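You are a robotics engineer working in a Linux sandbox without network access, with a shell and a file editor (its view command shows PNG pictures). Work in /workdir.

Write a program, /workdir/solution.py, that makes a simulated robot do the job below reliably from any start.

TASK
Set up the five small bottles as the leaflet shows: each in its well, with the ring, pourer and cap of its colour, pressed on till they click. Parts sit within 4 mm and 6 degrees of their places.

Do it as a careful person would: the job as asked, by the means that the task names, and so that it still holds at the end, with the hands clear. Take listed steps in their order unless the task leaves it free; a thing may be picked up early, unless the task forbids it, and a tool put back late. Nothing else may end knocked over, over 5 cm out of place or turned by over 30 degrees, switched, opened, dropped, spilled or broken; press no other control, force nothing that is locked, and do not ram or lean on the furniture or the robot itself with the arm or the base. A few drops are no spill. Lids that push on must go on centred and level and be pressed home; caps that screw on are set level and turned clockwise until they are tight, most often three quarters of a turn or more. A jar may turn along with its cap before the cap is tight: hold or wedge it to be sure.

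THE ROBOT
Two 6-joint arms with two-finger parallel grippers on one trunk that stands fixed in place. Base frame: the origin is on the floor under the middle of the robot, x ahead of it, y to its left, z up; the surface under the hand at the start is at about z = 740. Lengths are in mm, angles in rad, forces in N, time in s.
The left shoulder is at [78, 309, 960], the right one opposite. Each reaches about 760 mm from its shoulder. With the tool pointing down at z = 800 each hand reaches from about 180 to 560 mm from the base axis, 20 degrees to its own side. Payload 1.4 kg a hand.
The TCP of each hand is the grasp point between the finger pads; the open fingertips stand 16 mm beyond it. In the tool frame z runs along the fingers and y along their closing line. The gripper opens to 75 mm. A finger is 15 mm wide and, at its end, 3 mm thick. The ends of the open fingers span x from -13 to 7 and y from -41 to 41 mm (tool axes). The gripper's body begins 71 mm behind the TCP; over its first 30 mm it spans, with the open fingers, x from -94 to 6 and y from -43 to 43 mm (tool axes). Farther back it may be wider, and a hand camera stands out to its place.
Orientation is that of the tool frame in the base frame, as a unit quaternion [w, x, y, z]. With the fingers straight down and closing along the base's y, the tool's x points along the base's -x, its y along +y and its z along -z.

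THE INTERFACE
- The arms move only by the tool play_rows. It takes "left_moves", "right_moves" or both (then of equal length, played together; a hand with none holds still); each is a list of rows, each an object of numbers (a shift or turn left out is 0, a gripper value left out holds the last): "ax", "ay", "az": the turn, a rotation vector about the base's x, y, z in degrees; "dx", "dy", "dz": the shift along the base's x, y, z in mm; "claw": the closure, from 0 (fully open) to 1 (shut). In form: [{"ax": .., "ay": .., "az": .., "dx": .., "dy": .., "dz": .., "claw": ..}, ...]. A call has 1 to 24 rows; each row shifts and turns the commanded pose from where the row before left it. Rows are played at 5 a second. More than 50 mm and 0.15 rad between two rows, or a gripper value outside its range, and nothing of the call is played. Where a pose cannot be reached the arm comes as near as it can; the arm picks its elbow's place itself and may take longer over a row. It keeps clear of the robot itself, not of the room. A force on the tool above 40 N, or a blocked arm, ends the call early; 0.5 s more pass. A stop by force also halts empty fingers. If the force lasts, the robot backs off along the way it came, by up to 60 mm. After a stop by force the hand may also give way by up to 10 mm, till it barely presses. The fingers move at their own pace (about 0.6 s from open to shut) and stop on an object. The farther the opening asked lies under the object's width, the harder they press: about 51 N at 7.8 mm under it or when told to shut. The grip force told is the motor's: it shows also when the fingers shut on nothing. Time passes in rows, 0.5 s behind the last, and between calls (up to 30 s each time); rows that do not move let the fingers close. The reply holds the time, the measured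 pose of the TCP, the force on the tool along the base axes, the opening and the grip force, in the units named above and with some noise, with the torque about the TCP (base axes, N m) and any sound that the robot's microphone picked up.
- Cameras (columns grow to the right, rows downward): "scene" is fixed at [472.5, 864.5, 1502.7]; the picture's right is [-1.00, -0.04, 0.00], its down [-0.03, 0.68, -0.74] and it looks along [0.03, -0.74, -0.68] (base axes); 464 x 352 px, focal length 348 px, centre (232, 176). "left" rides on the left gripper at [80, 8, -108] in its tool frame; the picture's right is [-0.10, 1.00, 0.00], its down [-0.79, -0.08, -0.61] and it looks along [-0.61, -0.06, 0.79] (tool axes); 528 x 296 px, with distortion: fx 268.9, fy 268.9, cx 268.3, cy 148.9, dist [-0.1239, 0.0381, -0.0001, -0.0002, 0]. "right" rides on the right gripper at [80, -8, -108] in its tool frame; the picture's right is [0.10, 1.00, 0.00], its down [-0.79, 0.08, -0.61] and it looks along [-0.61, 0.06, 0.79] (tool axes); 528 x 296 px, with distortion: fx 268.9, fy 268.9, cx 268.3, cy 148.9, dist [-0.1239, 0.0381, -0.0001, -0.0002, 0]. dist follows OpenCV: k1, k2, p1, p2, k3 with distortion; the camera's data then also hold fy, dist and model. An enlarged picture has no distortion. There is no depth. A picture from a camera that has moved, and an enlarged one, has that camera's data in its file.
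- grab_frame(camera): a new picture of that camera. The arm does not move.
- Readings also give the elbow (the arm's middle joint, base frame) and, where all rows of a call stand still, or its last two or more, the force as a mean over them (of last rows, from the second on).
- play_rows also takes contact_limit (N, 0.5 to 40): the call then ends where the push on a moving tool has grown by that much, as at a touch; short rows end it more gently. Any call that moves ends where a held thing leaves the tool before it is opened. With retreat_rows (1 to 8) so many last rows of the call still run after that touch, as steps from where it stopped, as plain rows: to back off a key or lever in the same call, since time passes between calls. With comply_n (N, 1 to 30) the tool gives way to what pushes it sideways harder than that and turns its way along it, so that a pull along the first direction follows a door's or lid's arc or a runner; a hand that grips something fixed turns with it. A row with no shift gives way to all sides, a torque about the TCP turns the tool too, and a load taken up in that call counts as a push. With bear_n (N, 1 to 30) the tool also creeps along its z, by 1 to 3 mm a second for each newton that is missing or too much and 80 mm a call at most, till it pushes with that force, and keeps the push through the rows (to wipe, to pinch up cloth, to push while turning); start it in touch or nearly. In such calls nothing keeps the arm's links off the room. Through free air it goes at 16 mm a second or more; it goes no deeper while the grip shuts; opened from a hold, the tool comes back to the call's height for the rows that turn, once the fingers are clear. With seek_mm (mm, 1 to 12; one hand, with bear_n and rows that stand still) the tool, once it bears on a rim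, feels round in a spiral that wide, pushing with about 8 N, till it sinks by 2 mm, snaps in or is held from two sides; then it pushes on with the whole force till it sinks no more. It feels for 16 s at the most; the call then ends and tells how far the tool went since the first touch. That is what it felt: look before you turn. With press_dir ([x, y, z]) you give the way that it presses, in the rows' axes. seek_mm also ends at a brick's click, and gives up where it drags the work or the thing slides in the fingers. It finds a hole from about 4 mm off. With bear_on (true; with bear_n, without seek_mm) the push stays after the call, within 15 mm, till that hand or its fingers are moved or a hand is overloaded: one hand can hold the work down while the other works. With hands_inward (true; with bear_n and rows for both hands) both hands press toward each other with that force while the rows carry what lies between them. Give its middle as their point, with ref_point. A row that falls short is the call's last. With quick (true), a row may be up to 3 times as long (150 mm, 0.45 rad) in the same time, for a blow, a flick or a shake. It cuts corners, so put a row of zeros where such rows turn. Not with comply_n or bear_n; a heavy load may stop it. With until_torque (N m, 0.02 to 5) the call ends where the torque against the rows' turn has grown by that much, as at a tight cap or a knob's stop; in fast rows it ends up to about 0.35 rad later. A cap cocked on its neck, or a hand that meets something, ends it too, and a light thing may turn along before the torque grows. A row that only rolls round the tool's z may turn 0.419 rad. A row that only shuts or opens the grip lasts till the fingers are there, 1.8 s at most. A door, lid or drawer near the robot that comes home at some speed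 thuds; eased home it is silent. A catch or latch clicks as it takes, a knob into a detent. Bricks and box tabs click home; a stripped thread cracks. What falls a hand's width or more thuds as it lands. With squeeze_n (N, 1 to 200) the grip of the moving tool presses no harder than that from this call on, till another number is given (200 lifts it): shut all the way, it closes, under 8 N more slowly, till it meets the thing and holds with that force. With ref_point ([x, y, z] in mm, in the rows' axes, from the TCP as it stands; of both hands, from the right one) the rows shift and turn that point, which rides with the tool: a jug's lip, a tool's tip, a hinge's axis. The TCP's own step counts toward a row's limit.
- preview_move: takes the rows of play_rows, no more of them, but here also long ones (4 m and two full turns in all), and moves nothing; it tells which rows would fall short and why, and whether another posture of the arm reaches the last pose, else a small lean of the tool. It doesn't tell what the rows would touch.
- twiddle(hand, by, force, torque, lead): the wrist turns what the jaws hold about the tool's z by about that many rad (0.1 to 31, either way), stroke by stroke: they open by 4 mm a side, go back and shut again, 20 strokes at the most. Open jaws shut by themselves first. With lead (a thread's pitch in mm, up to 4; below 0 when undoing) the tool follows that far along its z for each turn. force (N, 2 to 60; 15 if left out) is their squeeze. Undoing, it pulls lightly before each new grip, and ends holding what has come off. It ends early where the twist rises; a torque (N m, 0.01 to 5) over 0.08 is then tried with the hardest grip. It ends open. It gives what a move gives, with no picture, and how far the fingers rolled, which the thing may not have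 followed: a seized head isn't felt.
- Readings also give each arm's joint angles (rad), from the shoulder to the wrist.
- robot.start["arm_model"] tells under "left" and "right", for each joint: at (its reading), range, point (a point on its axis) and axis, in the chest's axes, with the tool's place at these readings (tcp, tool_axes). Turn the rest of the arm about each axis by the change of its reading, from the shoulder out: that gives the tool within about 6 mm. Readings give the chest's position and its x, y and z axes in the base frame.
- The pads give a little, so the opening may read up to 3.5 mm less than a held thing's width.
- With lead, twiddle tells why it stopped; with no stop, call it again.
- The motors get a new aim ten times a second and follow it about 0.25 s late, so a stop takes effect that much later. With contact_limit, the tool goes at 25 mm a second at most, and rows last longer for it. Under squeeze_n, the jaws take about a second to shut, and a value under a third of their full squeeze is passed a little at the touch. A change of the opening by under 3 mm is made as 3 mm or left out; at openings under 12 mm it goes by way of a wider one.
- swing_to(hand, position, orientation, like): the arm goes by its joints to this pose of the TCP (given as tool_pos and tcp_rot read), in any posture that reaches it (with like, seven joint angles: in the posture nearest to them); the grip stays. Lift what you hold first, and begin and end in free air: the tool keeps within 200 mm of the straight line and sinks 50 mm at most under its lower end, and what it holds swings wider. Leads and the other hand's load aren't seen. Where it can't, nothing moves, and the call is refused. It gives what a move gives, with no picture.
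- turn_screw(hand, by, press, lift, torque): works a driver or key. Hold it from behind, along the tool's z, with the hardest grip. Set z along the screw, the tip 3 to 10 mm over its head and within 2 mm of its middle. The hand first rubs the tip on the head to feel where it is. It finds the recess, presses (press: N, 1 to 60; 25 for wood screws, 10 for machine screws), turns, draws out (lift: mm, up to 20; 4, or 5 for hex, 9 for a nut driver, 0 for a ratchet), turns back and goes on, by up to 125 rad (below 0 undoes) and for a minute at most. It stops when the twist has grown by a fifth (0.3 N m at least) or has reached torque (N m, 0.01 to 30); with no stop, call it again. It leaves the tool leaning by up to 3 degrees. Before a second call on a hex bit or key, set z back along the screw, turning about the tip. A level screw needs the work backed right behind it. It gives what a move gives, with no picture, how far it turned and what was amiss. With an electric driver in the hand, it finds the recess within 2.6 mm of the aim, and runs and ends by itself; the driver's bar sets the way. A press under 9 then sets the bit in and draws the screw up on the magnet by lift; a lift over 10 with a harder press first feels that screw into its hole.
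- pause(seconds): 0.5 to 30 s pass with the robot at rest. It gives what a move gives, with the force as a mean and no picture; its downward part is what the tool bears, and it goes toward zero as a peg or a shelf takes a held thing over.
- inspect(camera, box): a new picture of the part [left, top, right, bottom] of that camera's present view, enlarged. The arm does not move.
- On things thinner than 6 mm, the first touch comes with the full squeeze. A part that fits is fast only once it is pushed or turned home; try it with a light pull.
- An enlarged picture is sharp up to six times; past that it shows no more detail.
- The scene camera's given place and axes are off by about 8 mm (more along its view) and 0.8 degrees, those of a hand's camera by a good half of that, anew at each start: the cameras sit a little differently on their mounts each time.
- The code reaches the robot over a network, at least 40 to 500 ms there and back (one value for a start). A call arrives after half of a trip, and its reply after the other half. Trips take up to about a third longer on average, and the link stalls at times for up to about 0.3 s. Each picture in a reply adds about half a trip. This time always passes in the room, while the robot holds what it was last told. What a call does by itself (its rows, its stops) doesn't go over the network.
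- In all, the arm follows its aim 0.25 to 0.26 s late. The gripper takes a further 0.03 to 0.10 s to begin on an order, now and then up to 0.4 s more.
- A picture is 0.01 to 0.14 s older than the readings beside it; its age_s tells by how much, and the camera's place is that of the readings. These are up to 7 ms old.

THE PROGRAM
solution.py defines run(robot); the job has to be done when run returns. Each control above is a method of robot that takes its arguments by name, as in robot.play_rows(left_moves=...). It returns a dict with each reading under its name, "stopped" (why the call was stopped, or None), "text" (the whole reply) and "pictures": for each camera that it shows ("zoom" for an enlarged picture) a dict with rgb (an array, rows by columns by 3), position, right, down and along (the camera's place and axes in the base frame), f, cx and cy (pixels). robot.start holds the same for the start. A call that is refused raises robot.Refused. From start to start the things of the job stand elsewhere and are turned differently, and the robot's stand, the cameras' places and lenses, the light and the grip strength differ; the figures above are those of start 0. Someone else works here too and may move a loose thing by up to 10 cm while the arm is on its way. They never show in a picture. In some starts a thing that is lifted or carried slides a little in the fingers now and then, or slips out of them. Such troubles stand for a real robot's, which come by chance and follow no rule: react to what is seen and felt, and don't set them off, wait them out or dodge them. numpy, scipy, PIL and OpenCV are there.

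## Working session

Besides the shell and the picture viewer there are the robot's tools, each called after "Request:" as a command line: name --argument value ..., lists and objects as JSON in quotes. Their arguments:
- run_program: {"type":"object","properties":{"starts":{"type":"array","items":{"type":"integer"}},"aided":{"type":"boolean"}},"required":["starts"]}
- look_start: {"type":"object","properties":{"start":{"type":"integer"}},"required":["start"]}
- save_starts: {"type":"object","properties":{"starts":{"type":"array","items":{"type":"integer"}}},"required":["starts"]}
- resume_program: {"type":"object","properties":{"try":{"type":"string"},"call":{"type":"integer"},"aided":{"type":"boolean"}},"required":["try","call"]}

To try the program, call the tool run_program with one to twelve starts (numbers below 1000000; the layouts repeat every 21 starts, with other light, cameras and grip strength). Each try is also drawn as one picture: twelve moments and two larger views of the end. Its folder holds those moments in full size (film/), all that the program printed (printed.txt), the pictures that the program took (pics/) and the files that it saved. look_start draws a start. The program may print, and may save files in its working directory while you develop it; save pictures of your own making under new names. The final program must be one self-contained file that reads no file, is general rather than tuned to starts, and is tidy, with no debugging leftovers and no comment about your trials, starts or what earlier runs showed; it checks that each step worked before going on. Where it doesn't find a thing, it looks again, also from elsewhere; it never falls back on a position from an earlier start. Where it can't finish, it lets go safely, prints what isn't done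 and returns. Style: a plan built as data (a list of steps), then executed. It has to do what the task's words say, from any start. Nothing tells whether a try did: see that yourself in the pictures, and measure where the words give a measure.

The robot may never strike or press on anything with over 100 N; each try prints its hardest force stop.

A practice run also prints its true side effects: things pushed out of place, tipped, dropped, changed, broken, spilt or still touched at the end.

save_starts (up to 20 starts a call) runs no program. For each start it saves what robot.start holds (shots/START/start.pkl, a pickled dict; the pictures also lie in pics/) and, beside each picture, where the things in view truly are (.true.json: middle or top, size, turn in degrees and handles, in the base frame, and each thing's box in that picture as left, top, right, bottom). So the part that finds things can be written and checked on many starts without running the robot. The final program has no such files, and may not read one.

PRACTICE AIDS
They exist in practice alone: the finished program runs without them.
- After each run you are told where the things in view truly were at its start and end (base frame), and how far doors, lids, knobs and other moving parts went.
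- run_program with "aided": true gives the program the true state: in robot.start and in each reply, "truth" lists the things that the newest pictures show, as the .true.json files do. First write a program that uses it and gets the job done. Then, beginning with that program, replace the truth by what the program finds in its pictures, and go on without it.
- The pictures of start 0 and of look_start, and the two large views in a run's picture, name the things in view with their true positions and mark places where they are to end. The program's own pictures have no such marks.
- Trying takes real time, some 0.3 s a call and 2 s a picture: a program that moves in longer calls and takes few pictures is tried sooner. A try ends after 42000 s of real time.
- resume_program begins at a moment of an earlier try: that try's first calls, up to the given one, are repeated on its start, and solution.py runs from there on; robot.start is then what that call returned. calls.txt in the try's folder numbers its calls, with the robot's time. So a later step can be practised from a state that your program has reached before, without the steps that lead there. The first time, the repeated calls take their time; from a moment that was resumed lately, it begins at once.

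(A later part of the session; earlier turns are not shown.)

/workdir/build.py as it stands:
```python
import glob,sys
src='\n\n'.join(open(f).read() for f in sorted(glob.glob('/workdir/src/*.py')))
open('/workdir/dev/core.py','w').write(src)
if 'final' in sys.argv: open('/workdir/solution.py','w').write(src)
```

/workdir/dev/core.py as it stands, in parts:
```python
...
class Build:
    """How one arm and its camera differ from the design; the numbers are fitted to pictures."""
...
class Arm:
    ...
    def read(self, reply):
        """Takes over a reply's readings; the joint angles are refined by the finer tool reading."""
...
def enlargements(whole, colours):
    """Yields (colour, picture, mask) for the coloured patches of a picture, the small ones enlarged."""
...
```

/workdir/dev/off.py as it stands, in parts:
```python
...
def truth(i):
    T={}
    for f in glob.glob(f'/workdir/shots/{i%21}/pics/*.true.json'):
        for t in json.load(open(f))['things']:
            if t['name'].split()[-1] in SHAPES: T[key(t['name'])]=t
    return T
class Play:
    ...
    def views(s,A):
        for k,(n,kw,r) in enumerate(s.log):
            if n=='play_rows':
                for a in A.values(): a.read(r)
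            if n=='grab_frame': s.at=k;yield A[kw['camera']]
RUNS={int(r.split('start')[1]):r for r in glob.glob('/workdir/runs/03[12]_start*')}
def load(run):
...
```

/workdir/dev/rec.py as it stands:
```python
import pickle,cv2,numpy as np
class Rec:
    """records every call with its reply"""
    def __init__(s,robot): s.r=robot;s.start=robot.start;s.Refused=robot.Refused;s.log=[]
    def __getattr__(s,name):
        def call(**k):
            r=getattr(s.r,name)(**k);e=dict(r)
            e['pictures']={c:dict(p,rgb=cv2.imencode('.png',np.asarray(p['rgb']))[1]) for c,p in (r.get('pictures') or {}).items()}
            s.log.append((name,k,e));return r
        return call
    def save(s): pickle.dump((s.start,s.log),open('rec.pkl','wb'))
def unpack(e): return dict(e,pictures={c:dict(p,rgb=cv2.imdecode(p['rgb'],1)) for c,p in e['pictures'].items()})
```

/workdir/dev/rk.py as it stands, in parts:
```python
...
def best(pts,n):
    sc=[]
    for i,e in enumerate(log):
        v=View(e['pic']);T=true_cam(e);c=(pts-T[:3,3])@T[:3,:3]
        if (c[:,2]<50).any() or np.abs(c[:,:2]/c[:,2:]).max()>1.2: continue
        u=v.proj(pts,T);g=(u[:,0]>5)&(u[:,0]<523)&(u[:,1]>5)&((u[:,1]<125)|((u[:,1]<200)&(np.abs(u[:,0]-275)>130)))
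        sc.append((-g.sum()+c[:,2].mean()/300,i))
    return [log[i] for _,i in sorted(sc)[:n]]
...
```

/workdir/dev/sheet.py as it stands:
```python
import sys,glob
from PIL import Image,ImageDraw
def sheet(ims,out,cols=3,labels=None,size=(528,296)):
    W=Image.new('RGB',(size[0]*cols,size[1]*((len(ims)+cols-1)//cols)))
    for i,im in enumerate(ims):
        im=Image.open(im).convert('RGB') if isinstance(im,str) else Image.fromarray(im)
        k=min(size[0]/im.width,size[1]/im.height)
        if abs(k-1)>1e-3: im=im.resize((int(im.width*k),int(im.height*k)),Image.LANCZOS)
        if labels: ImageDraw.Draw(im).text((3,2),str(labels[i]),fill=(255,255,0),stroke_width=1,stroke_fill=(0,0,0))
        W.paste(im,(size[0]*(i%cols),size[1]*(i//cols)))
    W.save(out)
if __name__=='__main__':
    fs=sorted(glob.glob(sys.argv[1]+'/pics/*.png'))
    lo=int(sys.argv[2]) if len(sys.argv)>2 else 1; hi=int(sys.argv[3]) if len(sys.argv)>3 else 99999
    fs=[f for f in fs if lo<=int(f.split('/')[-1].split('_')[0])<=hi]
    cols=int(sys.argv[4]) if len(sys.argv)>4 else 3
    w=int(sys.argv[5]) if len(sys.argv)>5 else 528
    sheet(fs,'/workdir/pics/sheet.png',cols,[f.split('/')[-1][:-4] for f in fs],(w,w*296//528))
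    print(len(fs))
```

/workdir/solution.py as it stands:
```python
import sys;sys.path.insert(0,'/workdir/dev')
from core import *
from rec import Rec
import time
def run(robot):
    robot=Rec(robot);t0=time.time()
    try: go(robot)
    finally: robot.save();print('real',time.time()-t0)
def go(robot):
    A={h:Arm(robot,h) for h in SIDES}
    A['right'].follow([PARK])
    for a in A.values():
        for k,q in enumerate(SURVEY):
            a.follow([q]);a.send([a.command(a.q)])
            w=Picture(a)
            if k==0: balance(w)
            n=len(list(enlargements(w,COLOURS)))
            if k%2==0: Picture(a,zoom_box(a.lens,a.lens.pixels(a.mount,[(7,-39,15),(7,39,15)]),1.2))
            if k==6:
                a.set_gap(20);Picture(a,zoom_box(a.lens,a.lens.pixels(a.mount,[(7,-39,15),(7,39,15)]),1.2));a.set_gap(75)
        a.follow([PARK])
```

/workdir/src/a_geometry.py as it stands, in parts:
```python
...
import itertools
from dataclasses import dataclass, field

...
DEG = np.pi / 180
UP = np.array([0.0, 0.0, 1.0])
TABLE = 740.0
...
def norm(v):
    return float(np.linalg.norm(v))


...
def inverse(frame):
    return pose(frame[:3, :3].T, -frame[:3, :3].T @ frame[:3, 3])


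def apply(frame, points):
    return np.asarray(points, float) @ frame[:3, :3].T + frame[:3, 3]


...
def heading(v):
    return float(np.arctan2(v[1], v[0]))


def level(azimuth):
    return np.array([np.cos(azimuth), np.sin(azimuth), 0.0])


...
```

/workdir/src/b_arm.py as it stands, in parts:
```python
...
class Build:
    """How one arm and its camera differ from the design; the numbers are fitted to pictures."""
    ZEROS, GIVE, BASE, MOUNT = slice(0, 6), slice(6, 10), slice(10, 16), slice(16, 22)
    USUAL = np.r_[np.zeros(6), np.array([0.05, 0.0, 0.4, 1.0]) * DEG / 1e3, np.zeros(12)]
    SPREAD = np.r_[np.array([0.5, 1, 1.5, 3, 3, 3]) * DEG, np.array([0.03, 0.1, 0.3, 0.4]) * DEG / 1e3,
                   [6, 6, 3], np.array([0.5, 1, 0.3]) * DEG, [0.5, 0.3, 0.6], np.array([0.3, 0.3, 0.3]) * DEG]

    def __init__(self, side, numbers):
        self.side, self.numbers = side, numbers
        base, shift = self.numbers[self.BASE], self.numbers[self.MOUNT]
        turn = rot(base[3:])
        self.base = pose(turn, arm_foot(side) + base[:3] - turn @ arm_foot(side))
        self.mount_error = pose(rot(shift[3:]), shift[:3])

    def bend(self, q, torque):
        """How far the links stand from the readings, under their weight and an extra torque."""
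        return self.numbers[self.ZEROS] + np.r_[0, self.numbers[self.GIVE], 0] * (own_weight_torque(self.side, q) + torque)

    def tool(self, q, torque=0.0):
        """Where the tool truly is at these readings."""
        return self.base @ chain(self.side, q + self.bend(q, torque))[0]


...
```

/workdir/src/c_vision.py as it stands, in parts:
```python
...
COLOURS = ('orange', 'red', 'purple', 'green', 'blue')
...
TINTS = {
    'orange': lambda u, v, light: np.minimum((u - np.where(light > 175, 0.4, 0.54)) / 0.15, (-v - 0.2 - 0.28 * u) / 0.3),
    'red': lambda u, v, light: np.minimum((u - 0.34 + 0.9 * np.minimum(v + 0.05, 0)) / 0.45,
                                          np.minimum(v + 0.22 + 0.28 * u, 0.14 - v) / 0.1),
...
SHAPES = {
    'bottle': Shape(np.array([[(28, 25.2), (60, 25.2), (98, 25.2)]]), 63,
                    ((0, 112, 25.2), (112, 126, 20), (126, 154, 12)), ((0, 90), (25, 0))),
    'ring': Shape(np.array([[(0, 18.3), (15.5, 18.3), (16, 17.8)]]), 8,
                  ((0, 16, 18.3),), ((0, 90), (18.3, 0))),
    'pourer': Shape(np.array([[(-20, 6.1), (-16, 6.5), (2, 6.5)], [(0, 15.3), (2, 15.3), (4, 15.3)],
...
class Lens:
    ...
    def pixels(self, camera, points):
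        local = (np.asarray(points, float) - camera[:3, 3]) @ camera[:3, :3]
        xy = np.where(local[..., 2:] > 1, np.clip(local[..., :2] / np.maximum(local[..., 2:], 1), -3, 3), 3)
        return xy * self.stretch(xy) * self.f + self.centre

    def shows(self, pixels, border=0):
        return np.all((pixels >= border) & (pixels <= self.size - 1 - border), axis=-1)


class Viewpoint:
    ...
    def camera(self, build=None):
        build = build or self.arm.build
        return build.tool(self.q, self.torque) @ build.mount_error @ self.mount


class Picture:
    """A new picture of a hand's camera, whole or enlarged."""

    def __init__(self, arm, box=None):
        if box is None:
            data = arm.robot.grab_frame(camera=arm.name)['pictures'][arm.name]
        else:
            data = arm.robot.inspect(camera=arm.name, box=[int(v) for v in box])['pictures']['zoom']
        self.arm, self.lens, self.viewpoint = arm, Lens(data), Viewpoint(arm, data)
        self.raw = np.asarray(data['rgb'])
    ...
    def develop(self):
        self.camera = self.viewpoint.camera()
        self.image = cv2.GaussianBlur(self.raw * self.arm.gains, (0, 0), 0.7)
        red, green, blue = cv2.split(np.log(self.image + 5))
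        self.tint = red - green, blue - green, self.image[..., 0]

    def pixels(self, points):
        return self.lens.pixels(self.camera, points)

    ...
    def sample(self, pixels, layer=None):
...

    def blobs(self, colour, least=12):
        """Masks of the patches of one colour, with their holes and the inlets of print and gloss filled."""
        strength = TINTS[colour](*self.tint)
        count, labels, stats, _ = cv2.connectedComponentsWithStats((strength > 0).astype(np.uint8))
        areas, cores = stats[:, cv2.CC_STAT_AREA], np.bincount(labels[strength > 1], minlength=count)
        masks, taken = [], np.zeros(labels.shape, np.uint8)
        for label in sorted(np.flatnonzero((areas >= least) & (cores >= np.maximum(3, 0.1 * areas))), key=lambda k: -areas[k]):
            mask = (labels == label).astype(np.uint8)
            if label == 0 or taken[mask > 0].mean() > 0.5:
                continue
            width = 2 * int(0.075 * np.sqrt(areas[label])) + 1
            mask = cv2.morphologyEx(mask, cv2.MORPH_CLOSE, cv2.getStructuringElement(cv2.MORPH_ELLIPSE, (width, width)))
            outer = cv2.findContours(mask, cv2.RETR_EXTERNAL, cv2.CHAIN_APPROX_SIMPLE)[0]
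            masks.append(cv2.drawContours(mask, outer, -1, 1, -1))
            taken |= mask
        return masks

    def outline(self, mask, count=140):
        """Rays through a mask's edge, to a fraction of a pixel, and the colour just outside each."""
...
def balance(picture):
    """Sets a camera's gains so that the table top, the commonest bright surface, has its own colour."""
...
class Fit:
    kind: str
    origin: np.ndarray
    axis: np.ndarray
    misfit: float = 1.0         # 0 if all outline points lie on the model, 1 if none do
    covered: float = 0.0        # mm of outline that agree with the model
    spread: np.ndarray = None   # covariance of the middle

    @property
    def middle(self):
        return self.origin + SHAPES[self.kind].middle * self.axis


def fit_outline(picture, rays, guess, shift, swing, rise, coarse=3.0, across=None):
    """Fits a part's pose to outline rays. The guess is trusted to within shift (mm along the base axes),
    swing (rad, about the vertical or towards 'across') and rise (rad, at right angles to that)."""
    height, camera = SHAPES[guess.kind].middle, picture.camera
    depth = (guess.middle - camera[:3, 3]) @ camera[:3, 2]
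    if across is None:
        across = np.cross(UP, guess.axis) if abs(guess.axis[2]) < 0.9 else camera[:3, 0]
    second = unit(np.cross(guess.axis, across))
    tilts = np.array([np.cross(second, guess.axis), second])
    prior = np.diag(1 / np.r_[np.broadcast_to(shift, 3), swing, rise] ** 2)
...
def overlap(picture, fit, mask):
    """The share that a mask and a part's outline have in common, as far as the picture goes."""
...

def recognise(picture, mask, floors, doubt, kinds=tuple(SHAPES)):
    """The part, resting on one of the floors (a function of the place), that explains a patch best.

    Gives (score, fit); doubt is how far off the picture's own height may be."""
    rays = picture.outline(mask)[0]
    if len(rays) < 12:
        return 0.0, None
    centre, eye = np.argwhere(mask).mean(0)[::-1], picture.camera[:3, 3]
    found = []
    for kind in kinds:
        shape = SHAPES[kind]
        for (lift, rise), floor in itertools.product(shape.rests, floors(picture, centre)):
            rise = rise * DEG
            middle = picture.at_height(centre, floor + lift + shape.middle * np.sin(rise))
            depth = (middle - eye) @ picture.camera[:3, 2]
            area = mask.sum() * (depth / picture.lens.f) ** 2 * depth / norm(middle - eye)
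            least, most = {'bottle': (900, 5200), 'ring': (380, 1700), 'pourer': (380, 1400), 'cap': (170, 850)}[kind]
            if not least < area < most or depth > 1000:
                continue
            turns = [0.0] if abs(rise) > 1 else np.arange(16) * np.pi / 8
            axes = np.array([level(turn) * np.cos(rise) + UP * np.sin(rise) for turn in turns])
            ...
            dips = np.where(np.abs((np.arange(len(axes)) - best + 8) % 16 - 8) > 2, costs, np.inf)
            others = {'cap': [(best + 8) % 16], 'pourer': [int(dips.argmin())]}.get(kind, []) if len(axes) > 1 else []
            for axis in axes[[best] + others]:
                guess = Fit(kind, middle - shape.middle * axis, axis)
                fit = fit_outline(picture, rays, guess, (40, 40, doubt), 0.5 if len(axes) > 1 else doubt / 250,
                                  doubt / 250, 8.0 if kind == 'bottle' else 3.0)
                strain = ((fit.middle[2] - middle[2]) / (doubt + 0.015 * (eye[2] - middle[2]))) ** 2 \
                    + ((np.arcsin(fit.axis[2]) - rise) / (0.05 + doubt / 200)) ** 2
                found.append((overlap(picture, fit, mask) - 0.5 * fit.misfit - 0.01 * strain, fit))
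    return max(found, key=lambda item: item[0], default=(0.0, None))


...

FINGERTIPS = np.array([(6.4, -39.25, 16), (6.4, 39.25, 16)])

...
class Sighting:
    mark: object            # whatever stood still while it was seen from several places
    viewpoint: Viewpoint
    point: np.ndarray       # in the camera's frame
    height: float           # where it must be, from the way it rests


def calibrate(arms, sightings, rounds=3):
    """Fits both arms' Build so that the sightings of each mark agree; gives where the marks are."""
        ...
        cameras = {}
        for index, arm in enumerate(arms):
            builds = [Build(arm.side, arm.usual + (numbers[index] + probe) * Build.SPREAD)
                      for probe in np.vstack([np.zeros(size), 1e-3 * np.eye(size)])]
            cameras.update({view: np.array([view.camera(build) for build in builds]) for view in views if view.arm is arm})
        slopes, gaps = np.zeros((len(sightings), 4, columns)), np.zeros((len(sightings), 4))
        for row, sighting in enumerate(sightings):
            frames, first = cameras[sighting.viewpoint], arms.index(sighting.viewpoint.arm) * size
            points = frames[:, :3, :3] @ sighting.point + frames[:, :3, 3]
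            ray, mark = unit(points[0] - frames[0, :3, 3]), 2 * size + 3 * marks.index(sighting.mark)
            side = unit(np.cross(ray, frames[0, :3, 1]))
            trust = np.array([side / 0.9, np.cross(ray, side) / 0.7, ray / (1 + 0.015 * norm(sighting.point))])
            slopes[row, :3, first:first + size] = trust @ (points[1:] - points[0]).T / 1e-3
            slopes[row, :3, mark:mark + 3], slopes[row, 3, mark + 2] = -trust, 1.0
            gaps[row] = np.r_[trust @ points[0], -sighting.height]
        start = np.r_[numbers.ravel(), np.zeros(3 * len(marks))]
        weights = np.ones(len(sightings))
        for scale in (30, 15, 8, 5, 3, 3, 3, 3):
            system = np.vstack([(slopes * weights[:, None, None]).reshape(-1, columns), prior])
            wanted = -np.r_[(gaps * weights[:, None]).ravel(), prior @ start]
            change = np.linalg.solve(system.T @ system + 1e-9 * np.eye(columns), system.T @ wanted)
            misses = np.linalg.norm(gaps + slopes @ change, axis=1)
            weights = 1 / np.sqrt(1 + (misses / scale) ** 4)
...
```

View /workdir/pics/sheet.png

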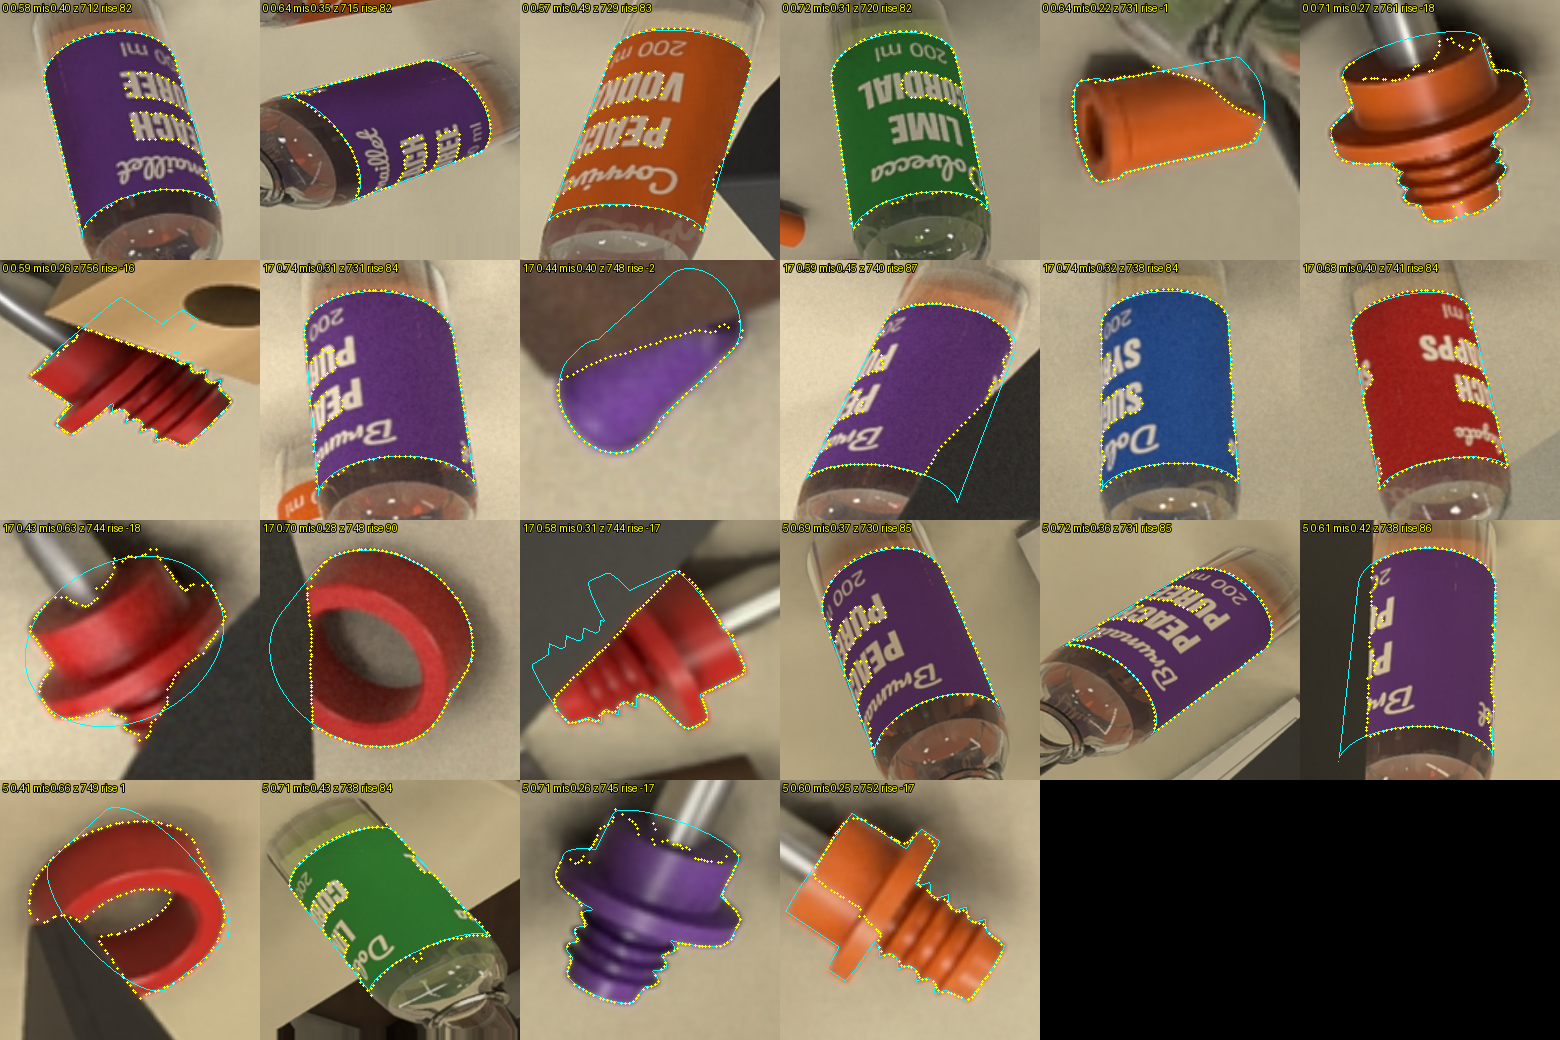

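```bash
cd /workdir && python3 - <<'E'
p='/workdir/src/c_vision.py';s=open(p).read()
s=s.replace("""    'orange': lambda u, v, light: np.minimum((u - np.where(light > 175, 0.4, 0.54)) / 0.15, (-v - 0.2 - 0.28 * u) / 0.3),
""","""    'orange': lambda u, v, light: np.where(light > 175, np.minimum((u - 0.36) / 0.3, (-v - 0.1 - 0.28 * u) / 0.4),
                                           np.minimum((u - 0.54) / 0.15, (-v - 0.2 - 0.28 * u) / 0.3)),
""")
s=s.replace('''            width = 2 * int(0.075 * np.sqrt(areas[label])) + 1
            mask = cv2.morphologyEx(mask, cv2.MORPH_CLOSE, cv2.getStructuringElement(cv2.MORPH_ELLIPSE, (width, width)))
            outer = cv2.findContours(mask, cv2.RETR_EXTERNAL, cv2.CHAIN_APPROX_SIMPLE)[0]
            masks.append(cv2.drawContours(mask, outer, -1, 1, -1))
            taken |= mask
''','''            masks.append(filled(mask, 0.075))
            taken |= masks[-1]
''')
s=s.replace('''class Picture:
''','''def filled(mask, share):
    """A mask without its holes, and without inlets whose radius is under this share of its size."""
    radius = share * np.sqrt(np.count_nonzero(mask)) + 0.5
    grown = cv2.distanceTransform(1 - mask, cv2.DIST_L2, cv2.DIST_MASK_PRECISE) <= radius
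    closed = mask | (cv2.distanceTransform(grown.astype(np.uint8), cv2.DIST_L2, cv2.DIST_MASK_PRECISE) > radius)
    return cv2.drawContours(closed, cv2.findContours(closed, cv2.RETR_EXTERNAL, cv2.CHAIN_APPROX_SIMPLE)[0], -1, 1, -1)


class Picture:
''')
s=s.replace('''def recognise(picture, mask, floors, doubt, kinds=tuple(SHAPES)):
    """The part, resting on one of the floors (a function of the place), that explains a patch best.

    Gives (score, fit); doubt is how far off the picture's own height may be."""
    rays = picture.outline(mask)[0]
    if len(rays) < 12:
        return 0.0, None
    centre, eye = np.argwhere(mask).mean(0)[::-1], picture.camera[:3, 3]
    found = []
    for kind in kinds:
        shape = SHAPES[kind]
        for (lift, rise), floor in itertools.product(shape.rests, floors(picture, centre)):
''','''def recognise(picture, patch, floors, doubt, kinds=tuple(SHAPES)):
    """The part, resting at one of the floors' heights, that explains a patch best.

    Gives (score, fit); doubt is how far off the picture's own height may be."""
    centre, eye = np.argwhere(patch).mean(0)[::-1], picture.camera[:3, 3]
    found = []
    for kind in kinds:
        shape, mask = SHAPES[kind], filled(patch, 0.16) if kind == 'bottle' else patch
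        rays = picture.outline(mask)[0]
        for (lift, rise), floor in itertools.product(shape.rests, floors if len(rays) >= 12 else ()):
''')
s=s.replace('''                found.append((overlap(picture, fit, mask) - 0.5 * fit.misfit - 0.01 * strain, fit))
''','''                fit.rest = floor + lift, rise
                found.append((overlap(picture, fit, mask) - 0.5 * fit.misfit - 0.01 * strain, fit))
''')
s=s.replace('''    spread: np.ndarray = None   # covariance of the middle

    @property
    def middle(self):
        return self.origin + SHAPES[self.kind].middle * self.axis
''','''    spread: np.ndarray = None   # covariance of the middle
    rest: tuple = None          # the height of its origin and the rise of its axis, where it is known to rest

    @property
    def middle(self):
        return self.origin + SHAPES[self.kind].middle * self.axis

    def moved(self, frame):
        return replace(self, origin=apply(frame, self.origin), axis=frame[:3, :3] @ self.axis)

    def rested(self, middle):
        """This part exactly as it must rest, with its middle over the given place."""
        height, rise = self.rest
        axis = level(heading(self.axis)) * np.cos(rise) + UP * np.sin(rise)
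        return replace(self, origin=np.r_[(middle - SHAPES[self.kind].middle * axis)[:2], height], axis=axis)
''')
s=s.replace('''    mark: object            # whatever stood still while it was seen from several places
    viewpoint: Viewpoint
    point: np.ndarray       # in the camera's frame
    height: float           # where it must be, from the way it rests
''','''    colour: str
    viewpoint: Viewpoint
    local: Fit              # in the camera's frame
    score: float
    mark: object = None     # shared by the sightings of a part while it stays in one place

    @property
    def fit(self):
        return self.local.moved(self.viewpoint.camera())
''')
s=s.replace("frames[:, :3, :3] @ sighting.point + frames","frames[:, :3, :3] @ sighting.local.middle + frames").replace("norm(sighting.point)","norm(sighting.local.middle)").replace("-sighting.height]","-sighting.local.rested(points[0]).middle[2]]")
open(p,'w').write(s)
p='/workdir/src/a_geometry.py';s=open(p).read()
s=s.replace("import dataclass, field","import dataclass, field, replace");open(p,'w').write(s)
E
python3 build.py
cat > dev/t6.py <<'E'
from off import *
for i in map(int,sys.argv[1:]):
    rb,A=load(RUNS[i]);out=[];first=set();W=[]
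    for a in rb.views(A):
        w=Picture(a)
        if a not in first: balance(w);first.add(a)
        for c,p,m in enlargements(w,COLOURS):
            sc,f=recognise(p,m,[TABLE],12.)
            if f: out.append(Sighting(c,p.viewpoint,f.moved(inverse(p.camera)),sc))
        w.image=w.tint=None;W.append(w)
    for a in A.values(): a.robot=None
    pickle.dump((A,out,W),open(f'/tmp/rec{i}.pkl','wb'))
E
(python3 dev/t6.py 0 1 5 7 & python3 dev/t6.py 10 12 14 17; wait)
cat > dev/t9.py <<'E'
from off import *
R=[]
for i in sorted(RUNS):
    A,S,W=pickle.load(open(f'/tmp/rec{i}.pkl','rb'));T=truth(i);t0=time.time()
    G=[s for s in S if s.score>.8]
    for s in G: s.mark=(s.local.kind,s.colour)
    M,miss=calibrate(list(A.values()),G)
    K=[k for k in M if k in T and k[0]!='pourer'];P=np.array([M[k][:2] for k in K]);Q=np.array([T[k]['centre'][:2] for k in K])
    u,_,v=np.linalg.svd((P-P.mean(0)).T@(Q-Q.mean(0)));E=(P-P.mean(0))@(u@v)-(Q-Q.mean(0))
    print(i,len(G),'marks',len(M),'miss',np.percentile(miss,[50,90,100]),'err',np.percentile(np.linalg.norm(E,axis=1),[50,90,100]),'scale %.4f'%(np.std(P-P.mean(0))/np.std(Q-Q.mean(0))),'%.1fs'%(time.time()-t0),'lost',[(k,c,max([s.score for s in S if (s.local.kind,s.colour)==(k,c)]+[0])) for k in SHAPES for c in COLOURS if (k,c) not in M])
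    for a in A.values(): print('    ',(a.build.numbers-a.usual)/Build.SPREAD)
    for s in G:
        C=s.viewpoint.camera();d=apply(inverse(C),M[s.mark]);R.append((s.local.kind,s.colour,norm(s.local.middle)/norm(d)-1,norm(d),s.fit.middle[2]-s.local.rested(s.fit.middle).middle[2],np.arcsin(s.fit.axis[2])-s.local.rest[1]))
for k in SHAPES:
    print(k,[(c,'%.1f+-%.1f'%(100*np.median(x:=[r[2] for r in R if r[:2]==(k,c)]),100*np.std(x))) for c in COLOURS],'rise',np.percentile([r[5]/DEG for r in R if r[0]==k],[10,50,90]))
E
python3 dev/t9.py
```

```text
0 133 marks 20 miss [0.82 1.37 2.1 ] err [1.01 1.77 1.9 ] scale 0.9964 0.5s lost []
     [-0.05 -0.69  0.5  -0.98  0.39  0.26  0.73  0.13 -0.72  0.21 -0.05 -0.61 -0.49 -0.61 -0.65 -0.03 -1.29 -0.05  0.01  0.04 -0.69  0.07]
     [-0.26 -0.65  0.48 -1.02 -0.26 -1.46  0.34  0.3  -0.2   0.25  0.05  0.61 -0.12 -0.2  -0.56 -0.09 -2.02  0.15 -0.24  0.45 -1.06 -0.21]
1 110 marks 20 miss [0.77 1.23 1.98] err [1.22 2.03 4.4 ] scale 0.9957 0.5s lost []
     [-0.49 -0.51  0.47 -0.44 -0.04 -0.02  0.66 -0.15 -0.76  0.09 -0.29  0.11 -0.48 -0.24 -0.5  -0.06 -1.02 -0.52  0.    0.14 -0.21  0.44]
     [-1.27 -0.33  0.41 -0.19 -0.88  0.9  -0.08 -0.08 -0.65 -0.75  0.29 -0.11  0.01 -0.68 -0.55 -0.41 -1.28  0.23  0.37  0.12 -1.66 -0.13]
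5 114 marks 20 miss [0.8  1.29 1.97] err [0.52 1.19 1.56] scale 0.9994 0.5s lost []
     [-0.19  0.14  0.47 -0.4  -0.18 -0.14  0.41  0.01 -0.71 -0.72 -0.16  0.04 -0.15 -0.07 -1.13 -0.06 -1.15 -0.37  0.4  -0.58 -0.91  0.21]
     [-0.69  0.46  0.3  -0.1  -0.37 -0.03 -0.45  0.07 -0.65 -0.66  0.16 -0.04  0.01 -0.2  -1.16 -0.24 -1.21  0.32  0.18  0.78 -0.78 -0.29]
7 104 marks 19 miss [0.87 1.37 3.02] err [0.47 0.81 1.04] scale 0.9998 0.5s lost [('ring', 'green', 0)]
     [-1.38  0.39 -0.    0.03 -0.45 -1.24  0.06 -0.11 -0.43 -0.63  0.6  -0.01 -0.33 -0.1  -1.03  0.58 -0.89  0.12  0.44  0.25 -1.02  0.06]
     [ 0.15 -0.22  0.02 -0.92 -0.21  0.85 -0.13  0.11 -0.73 -1.02 -0.6   0.01 -0.15 -0.1  -0.54  0.34 -0.42  0.34  0.28 -0.42 -0.9  -0.15]
10 74 marks 18 miss [0.89 1.42 1.99] err [0.7  1.22 2.18] scale 0.9981 0.4s lost [('pourer', 'purple', np.float64(0.6837828153509509)), ('cap', 'purple', np.float64(0.776042540514856))]
     [-0.3  -0.04  0.54  0.21  0.02 -0.07 -0.11 -0.15 -0.65 -0.05  0.39 -0.05 -0.34 -0.32 -0.74  0.23 -1.52 -0.16  0.16 -0.07  0.39  0.18]
     [ 0.54 -0.2   0.37 -0.35  0.07  0.29  0.21  0.09 -0.9  -0.07 -0.39  0.05  0.18 -0.3  -0.92  0.28 -0.22  0.28  0.02 -1.3  -0.14 -0.2 ]
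12 95 marks 20 miss [0.79 1.41 1.63] err [0.67 1.11 1.34] scale 1.0010 0.5s lost []
     [-0.68 -0.38  0.39  1.04 -0.02  0.3  -0.03 -0.11 -0.45 -0.03  0.69 -0.03 -0.72 -0.15 -0.25  0.51 -1.5  -0.    0.17 -1.72 -0.68 -0.07]
     [ 1.21  0.4   0.3  -0.12  0.48  0.42  0.17 -0.07 -0.13 -0.24 -0.69  0.03 -0.09  0.23 -1.19  0.62 -0.45  0.    0.05 -0.79 -0.74  0.05]
14 109 marks 19 miss [0.76 1.31 1.71] err [0.78 1.02 1.11] scale 1.0000 0.5s lost [('pourer', 'orange', np.float64(0.6884647182625276))]
     [ 0.44 -0.4   0.47  0.39  0.74  0.87 -0.21 -0.23 -0.63 -0.16 -0.08 -0.38 -0.29 -0.13 -0.26 -0.15 -1.1  -0.4   0.17 -1.92 -1.08  0.24]
     [ 0.14  0.64  0.3   0.22 -0.08 -1.35 -0.25  0.09 -0.34 -0.06  0.08  0.38  0.05 -0.27 -1.24 -0.03 -0.93  0.18 -0.05 -0.49 -2.08 -0.2 ]
17 98 marks 20 miss [0.87 1.29 2.16] err [0.54 1.62 3.6 ] scale 0.9971 0.4s lost []
     [-1.05 -0.55  0.88  0.21 -0.36  1.36  0.25 -0.26 -0.38 -0.29  0.28  0.16 -0.79 -0.02 -0.85  0.33 -0.48  0.08  0.45 -1.14 -1.73 -0.19]
     [-0.44 -0.18  0.19  0.06 -0.44 -0.15 -0.07  0.15 -0.62 -0.39 -0.28 -0.16  0.01 -0.55 -0.51  0.03 -0.66  0.1   0.02  0.28  0.12 -0.1 ]
bottle [('orange', '0.3+-0.5'), ('red', '0.5+-0.5'), ('purple', '0.7+-0.6'), ('green', '0.7+-0.5'), ('blue', '0.7+-0.5')] rise [-5.16 -3.46 -2.09]
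ring [('orange', '-1.6+-0.5'), ('red', '-1.4+-0.6'), ('purple', '-1.9+-0.4'), ('green', '-1.8+-0.5'), ('blue', '-1.9+-0.4')] rise [-1.77 -1.04 -0.49]
pourer [('orange', '-0.1+-0.6'), ('red', '0.2+-0.6'), ('purple', '-0.3+-0.6'), ('green', '0.0+-0.7'), ('blue', '0.0+-0.9')] rise [-1.07 -0.47  0.17]
cap [('orange', '-0.0+-1.4'), ('red', '-0.1+-0.9'), ('purple', '-0.1+-0.7'), ('green', '0.3+-0.9'), ('blue', '-0.1+-0.9')] rise [-2.08 -0.42  1.7 ]
```

```bash
cd /workdir && sed -i 's/if f: out.append(Sighting(c,p.viewpoint,f.moved(inverse(p.camera)),sc))/if f: out.append(Sighting(c,p.viewpoint,f.moved(inverse(p.camera)),sc));out[-1].rays=p.outline(filled(m,.16) if f.kind=="bottle" else m)[0];out[-1].f=p.lens.f/' dev/t6.py && sed -i 's/\[\[(0, 18.3), (15.5, 18.3), (16, 17.8)\]\]/[[(0, 18.6), (15.5, 18.6), (16, 18.1)]]/; s/((0, 16, 18.3),), ((0, 90), (18.3, 0))/((0, 16, 18.6),), ((0, 90), (18.6, 0))/' src/c_vision.py && python3 build.py && (python3 dev/t6.py 0 1 5 7 & python3 dev/t6.py 10 12 14 17; wait)
cat > dev/t10.py <<'E'
from off import *
from scipy.optimize import least_squares
D=[]
for i in sorted(RUNS):
    A,S,W=pickle.load(open(f'/tmp/rec{i}.pkl','rb'));G=[s for s in S if s.score>.8]
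    for s in G: s.mark=(s.local.kind,s.colour)
    M,miss=calibrate(list(A.values()),[s for s in G if s.local.kind!='bottle'])
    for s in G: s.cam=s.viewpoint.camera();s.M=M.get(s.mark);s.i=i
    D+=G
for kind in ('bottle','ring'):
    G=[s for s in D if s.local.kind==kind and s.score>.85 and s.local.rest[1]>1][::2];base=SHAPES[kind].coloured.copy()
    class P: pass
    def cost(x):
        C=SHAPES[kind].coloured
        if kind=='bottle': C[0]=[(63-x[0],x[1]),(60,x[1]),(63+x[0],x[1])]
        else: C[0]=[(8-x[0],x[1]),(8+x[0]-.5,x[1]),(8+x[0],x[1]-x[2])]
        out=[];Z=[]
        for s in G:
            p=P();p.camera=s.cam;p.lens=P();p.lens.f=s.f;f=s.fit;f=fit_outline(p,s.rays,Fit(kind,f.middle-SHAPES[kind].middle*UP,UP),40,.003,.003,1.)
            out.append(f.misfit);Z.append(f.middle[2]-740)
        return np.mean(out),np.median(Z),np.std(Z)
    for x in ([(35,25.2),(35.5,25.2),(36,25.2),(36.5,25.2),(34.5,25.2)] if kind=='bottle' else [(8,18.6,.5),(8,18.6,1),(7.7,18.6,.5),(8.3,18.6,.5),(8,18.6,.1)]): print(kind,x,np.array(cost(x)).round(3).tolist())
E
python3 dev/t10.py
```

```text
bottle (35, 25.2) [0.32, 64.721, 4.117]
bottle (35.5, 25.2) [0.287, 65.111, 3.034]
bottle (36, 25.2) [0.201, 65.178, 1.824]
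bottle (36.5, 25.2) [0.124, 63.718, 0.942]
bottle (34.5, 25.2) [0.332, 60.612, 4.67]
ring (8, 18.6, 0.5) [0.059, 9.208, 1.87]
ring (8, 18.6, 1) [0.059, 9.294, 1.651]
ring (7.7, 18.6, 0.5) [0.064, 11.952, 1.554]
ring (8.3, 18.6, 0.5) [0.072, 6.392, 2.267]
ring (8, 18.6, 0.1) [0.068, 7.334, 2.039]
```

```bash
cd /workdir && sed -i 's/\[(35,25.2),(35.5,25.2),(36,25.2),(36.5,25.2),(34.5,25.2)\]/[(36.8,25.2),(37,25.2),(37.2,25.2),(37,25.),(37,25.4),(37.5,25.4)]/; s/\[(8,18.6,.5),(8,18.6,1),(7.7,18.6,.5),(8.3,18.6,.5),(8,18.6,.1)\]/[(8,18.7,.5),(8.1,18.6,.6),(8.1,18.65,.8),(8,18.75,1)]/' dev/t10.py && python3 dev/t10.py
```

```text
bottle (36.8, 25.2) [0.101, 62.815, 0.795]
bottle (37, 25.2) [0.095, 62.178, 0.865]
bottle (37.2, 25.2) [0.095, 61.59, 1.023]
bottle (37, 25.0) [0.098, 63.684, 1.114]
bottle (37, 25.4) [0.106, 60.74, 0.819]
bottle (37.5, 25.4) [0.095, 59.23, 1.05]
ring (8, 18.7, 0.5) [0.059, 7.649, 1.811]
ring (8.1, 18.6, 0.6) [0.061, 8.354, 1.895]
ring (8.1, 18.65, 0.8) [0.06, 7.584, 1.764]
ring (8, 18.75, 1) [0.059, 7.016, 1.58]
```

```bash
cd /workdir && sed -i 's/\[\[(0, 18.6), (15.5, 18.6), (16, 18.1)\]\]/[[(0, 18.7), (15.4, 18.7), (16, 18.1)]]/; s/((0, 16, 18.6),), ((0, 90), (18.6, 0))/((0, 16, 18.7),), ((0, 90), (18.7, 0))/; s/\[\[(28, 25.2), (60, 25.2), (98, 25.2)\]\]/[[(26, 25.1), (60, 25.1), (100, 25.1)]]/' src/c_vision.py && python3 build.py && (python3 dev/t6.py 0 1 5 7 & python3 dev/t6.py 10 12 14 17; wait); sed -i 's/^    for a in A.values(): print.*/    N+=[(a.build.numbers-a.usual)\/Build.SPREAD for a in A.values()]/; s/^R=\[\]/R=[];N=[]/' dev/t9.py; echo 'print(np.mean(N,0));print(np.std(N,0))' >> dev/t9.py; python3 dev/t9.py
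```

```text
0 133 marks 20 miss [0.57 1.09 1.57] err [0.65 0.92 1.33] scale 0.9986 0.5s lost []
1 116 marks 20 miss [0.5  0.86 1.68] err [0.73 1.11 1.45] scale 0.9989 0.6s lost []
5 115 marks 20 miss [0.55 0.99 1.88] err [0.51 0.82 0.83] scale 1.0005 0.5s lost []
7 107 marks 19 miss [0.68 1.22 3.59] err [0.56 0.92 0.99] scale 1.0013 0.5s lost [('ring', 'green', 0)]
10 77 marks 18 miss [0.58 1.09 1.76] err [0.42 0.72 0.97] scale 1.0002 0.4s lost [('pourer', 'purple', np.float64(0.6837828153509509)), ('cap', 'purple', np.float64(0.776042540514856))]
12 96 marks 20 miss [0.5  0.98 1.57] err [0.66 1.07 1.53] scale 1.0025 0.4s lost []
14 114 marks 19 miss [0.51 0.91 1.26] err [0.66 1.6  2.1 ] scale 1.0027 0.5s lost [('pourer', 'orange', np.float64(0.6884647182625276))]
17 102 marks 20 miss [0.57 0.95 1.99] err [0.35 0.89 0.93] scale 1.0010 0.5s lost []
bottle [('orange', '-0.3+-0.4'), ('red', '-0.0+-0.5'), ('purple', '-0.1+-0.5'), ('green', '-0.2+-0.3'), ('blue', '-0.0+-0.4')] rise [-0.56 -0.28 -0.1 ]
ring [('orange', '-0.0+-0.4'), ('red', '0.1+-0.6'), ('purple', '-0.4+-0.4'), ('green', '-0.2+-0.5'), ('blue', '-0.4+-0.4')] rise [-1.3  -0.55 -0.2 ]
pourer [('orange', '-0.1+-0.6'), ('red', '0.1+-0.6'), ('purple', '-0.5+-0.6'), ('green', '-0.1+-0.7'), ('blue', '-0.1+-0.9')] rise [-1.16 -0.5   0.11]
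cap [('orange', '-0.2+-1.3'), ('red', '-0.2+-1.0'), ('purple', '-0.3+-0.8'), ('green', '0.2+-0.8'), ('blue', '-0.2+-0.9')] rise [-2.2  -0.42  1.65]
[-0.27  0.06  0.3  -0.15 -0.1   0.04 -0.19  0.03 -0.58 -0.23 -0.   -0.    0.05 -0.14 -0.71  0.11 -0.93  0.06  0.13 -0.39 -0.71 -0.05]
[0.66 0.36 0.16 0.54 0.38 0.79 0.29 0.15 0.2  0.37 0.38 0.26 0.18 0.19 0.29 0.29 0.45 0.22 0.19 0.79 0.63 0.17]
```

```bash
cd /workdir && sed 's/^R=\[\];N=\[\]/R=[];N=[];Build.SPREAD[16:19]=5/' dev/t9.py > dev/t9b.py && echo 'print(np.mean(N,0)[16:19]*5,np.std(N,0)[16:19]*5)' >> dev/t9b.py && python3 dev/t9b.py | cut -c1-200 | grep -v "^\(bottle\|ring\|pourer\|cap\)"
```

```text
0 133 marks 20 miss [0.51 1.05 1.46] err [0.74 1.11 1.38] scale 0.9979 0.7s lost []
1 116 marks 20 miss [0.42 0.85 1.7 ] err [0.82 1.18 1.7 ] scale 0.9982 0.5s lost []
5 115 marks 20 miss [0.54 0.97 1.85] err [0.57 0.83 0.85] scale 0.9999 0.5s lost []
7 107 marks 19 miss [0.65 1.19 4.11] err [0.57 0.83 0.86] scale 1.0010 0.5s lost [('ring', 'green', 0)]
10 77 marks 18 miss [0.53 1.06 1.77] err [0.5  0.85 0.9 ] scale 0.9995 0.5s lost [('pourer', 'purple', np.float64(0.6837828153509509)), ('cap', 'purple', np.float64(0.776042540514856))]
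12 96 marks 20 miss [0.48 0.96 1.6 ] err [0.7  1.07 1.48] scale 1.0023 0.5s lost []
14 114 marks 19 miss [0.51 0.89 1.2 ] err [0.65 1.52 2.04] scale 1.0024 0.6s lost [('pourer', 'orange', np.float64(0.6884647182625276))]
17 102 marks 20 miss [0.55 0.9  2.01] err [0.38 0.97 1.01] scale 1.0011 0.5s lost []
[-0.28  0.02  0.26 -0.14 -0.11  0.03 -0.03  0.11 -0.35  0.11 -0.   -0.    0.06 -0.08 -0.82  0.11 -0.26  0.04  0.21 -0.29 -0.39 -0.01]
[0.64 0.36 0.18 0.54 0.38 0.79 0.3  0.14 0.23 0.23 0.37 0.27 0.21 0.21 0.28 0.29 0.09 0.1  0.15 0.81 0.62 0.08]
[-1.31  0.22  1.03] [0.46 0.5  0.75]
```

```bash
cd /workdir && python3 - <<'E'
p='/workdir/src/c_vision.py';s=open(p).read()
s=s.replace("(6.4, -39.25, 16), (6.4, 39.25, 16)","(6.2, -38.9, 16), (6.2, 38.9, 16)")
open(p,'w').write(s)
p='/workdir/src/b_arm.py';s=open(p).read()
s=s.replace("USUAL = np.r_[np.zeros(6), np.array([0.05, 0.0, 0.4, 1.0]) * DEG / 1e3, np.zeros(12)]","USUAL = np.r_[0, 0, 0.4, 0, 0, 0, np.array([0.05, 0.0, 0.28, 1.0]) / 1e3, 0, 0, 0, 0, -0.8, np.zeros(7)] * DEG")
s=s.replace("np.array([0.3, 0.3, 0.3]) * DEG]","np.array([0.4, 0.4, 0.3]) * DEG]").replace("[0.5, 0.3, 0.6]","[0.6, 0.3, 0.7]")
open(p,'w').write(s)
E
python3 build.py && (python3 dev/t6.py 0 1 5 7 & python3 dev/t6.py 10 12 14 17; wait); python3 dev/t9.py | tail -2
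cat >> dev/off.py <<'E'
def calibrated(i):
    A,S,W=pickle.load(open(f'/tmp/rec{i}.pkl','rb'));G=[s for s in S if s.score>.8]
    for s in G: s.mark=(s.local.kind,s.colour)
    M,miss=calibrate(list(A.values()),G)
    for w in W: w.develop()
    return A,S,W,M
E
cat > dev/t11.py <<'E'
from off import *
ims=[]
for i in (0,5,10,12):
    A,S,W,M=calibrated(i)
    x,y=np.meshgrid(np.arange(1100,100,-3.),np.arange(900,-700,-3.),indexing='ij')
    free={a:np.max([w.raw.max(2) for w in W if w.arm is a],0)>110 for a in A.values()}
    for z in (740,766):
        G=np.stack([x,y,0*x+z],2);V=[]
        for w in W:
            p=w.pixels(G);ok=w.lens.shows(p,1)&(w.sample(p,cv2.erode(free[w.arm].astype(np.float32),np.ones((7,7))))>.9)&(np.linalg.norm(G-w.camera[:3,3],axis=2)<2.6*(w.camera[2,3]-z))
            V.append(np.where(ok[...,None],w.sample(p),np.nan))
        import warnings;warnings.simplefilter('ignore')
        ims.append(np.nan_to_num(np.nanmedian(V,0)).clip(0,255).astype(np.uint8))
sheet(ims,'pics/sheet.png',2,None,(534*3//2,334*3//2))
E
python3 dev/t11.py
```

```text
[-0.29  0.07 -0.01 -0.14 -0.1   0.03 -0.11  0.09 -0.03  0.14 -0.   -0.    0.1  -0.14 -0.03  0.11 -0.35  0.04 -0.07 -0.31 -0.36 -0.04]
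[0.65 0.36 0.17 0.54 0.38 0.79 0.29 0.13 0.21 0.38 0.38 0.26 0.15 0.18 0.28 0.29 0.37 0.21 0.2  0.63 0.49 0.15]
```

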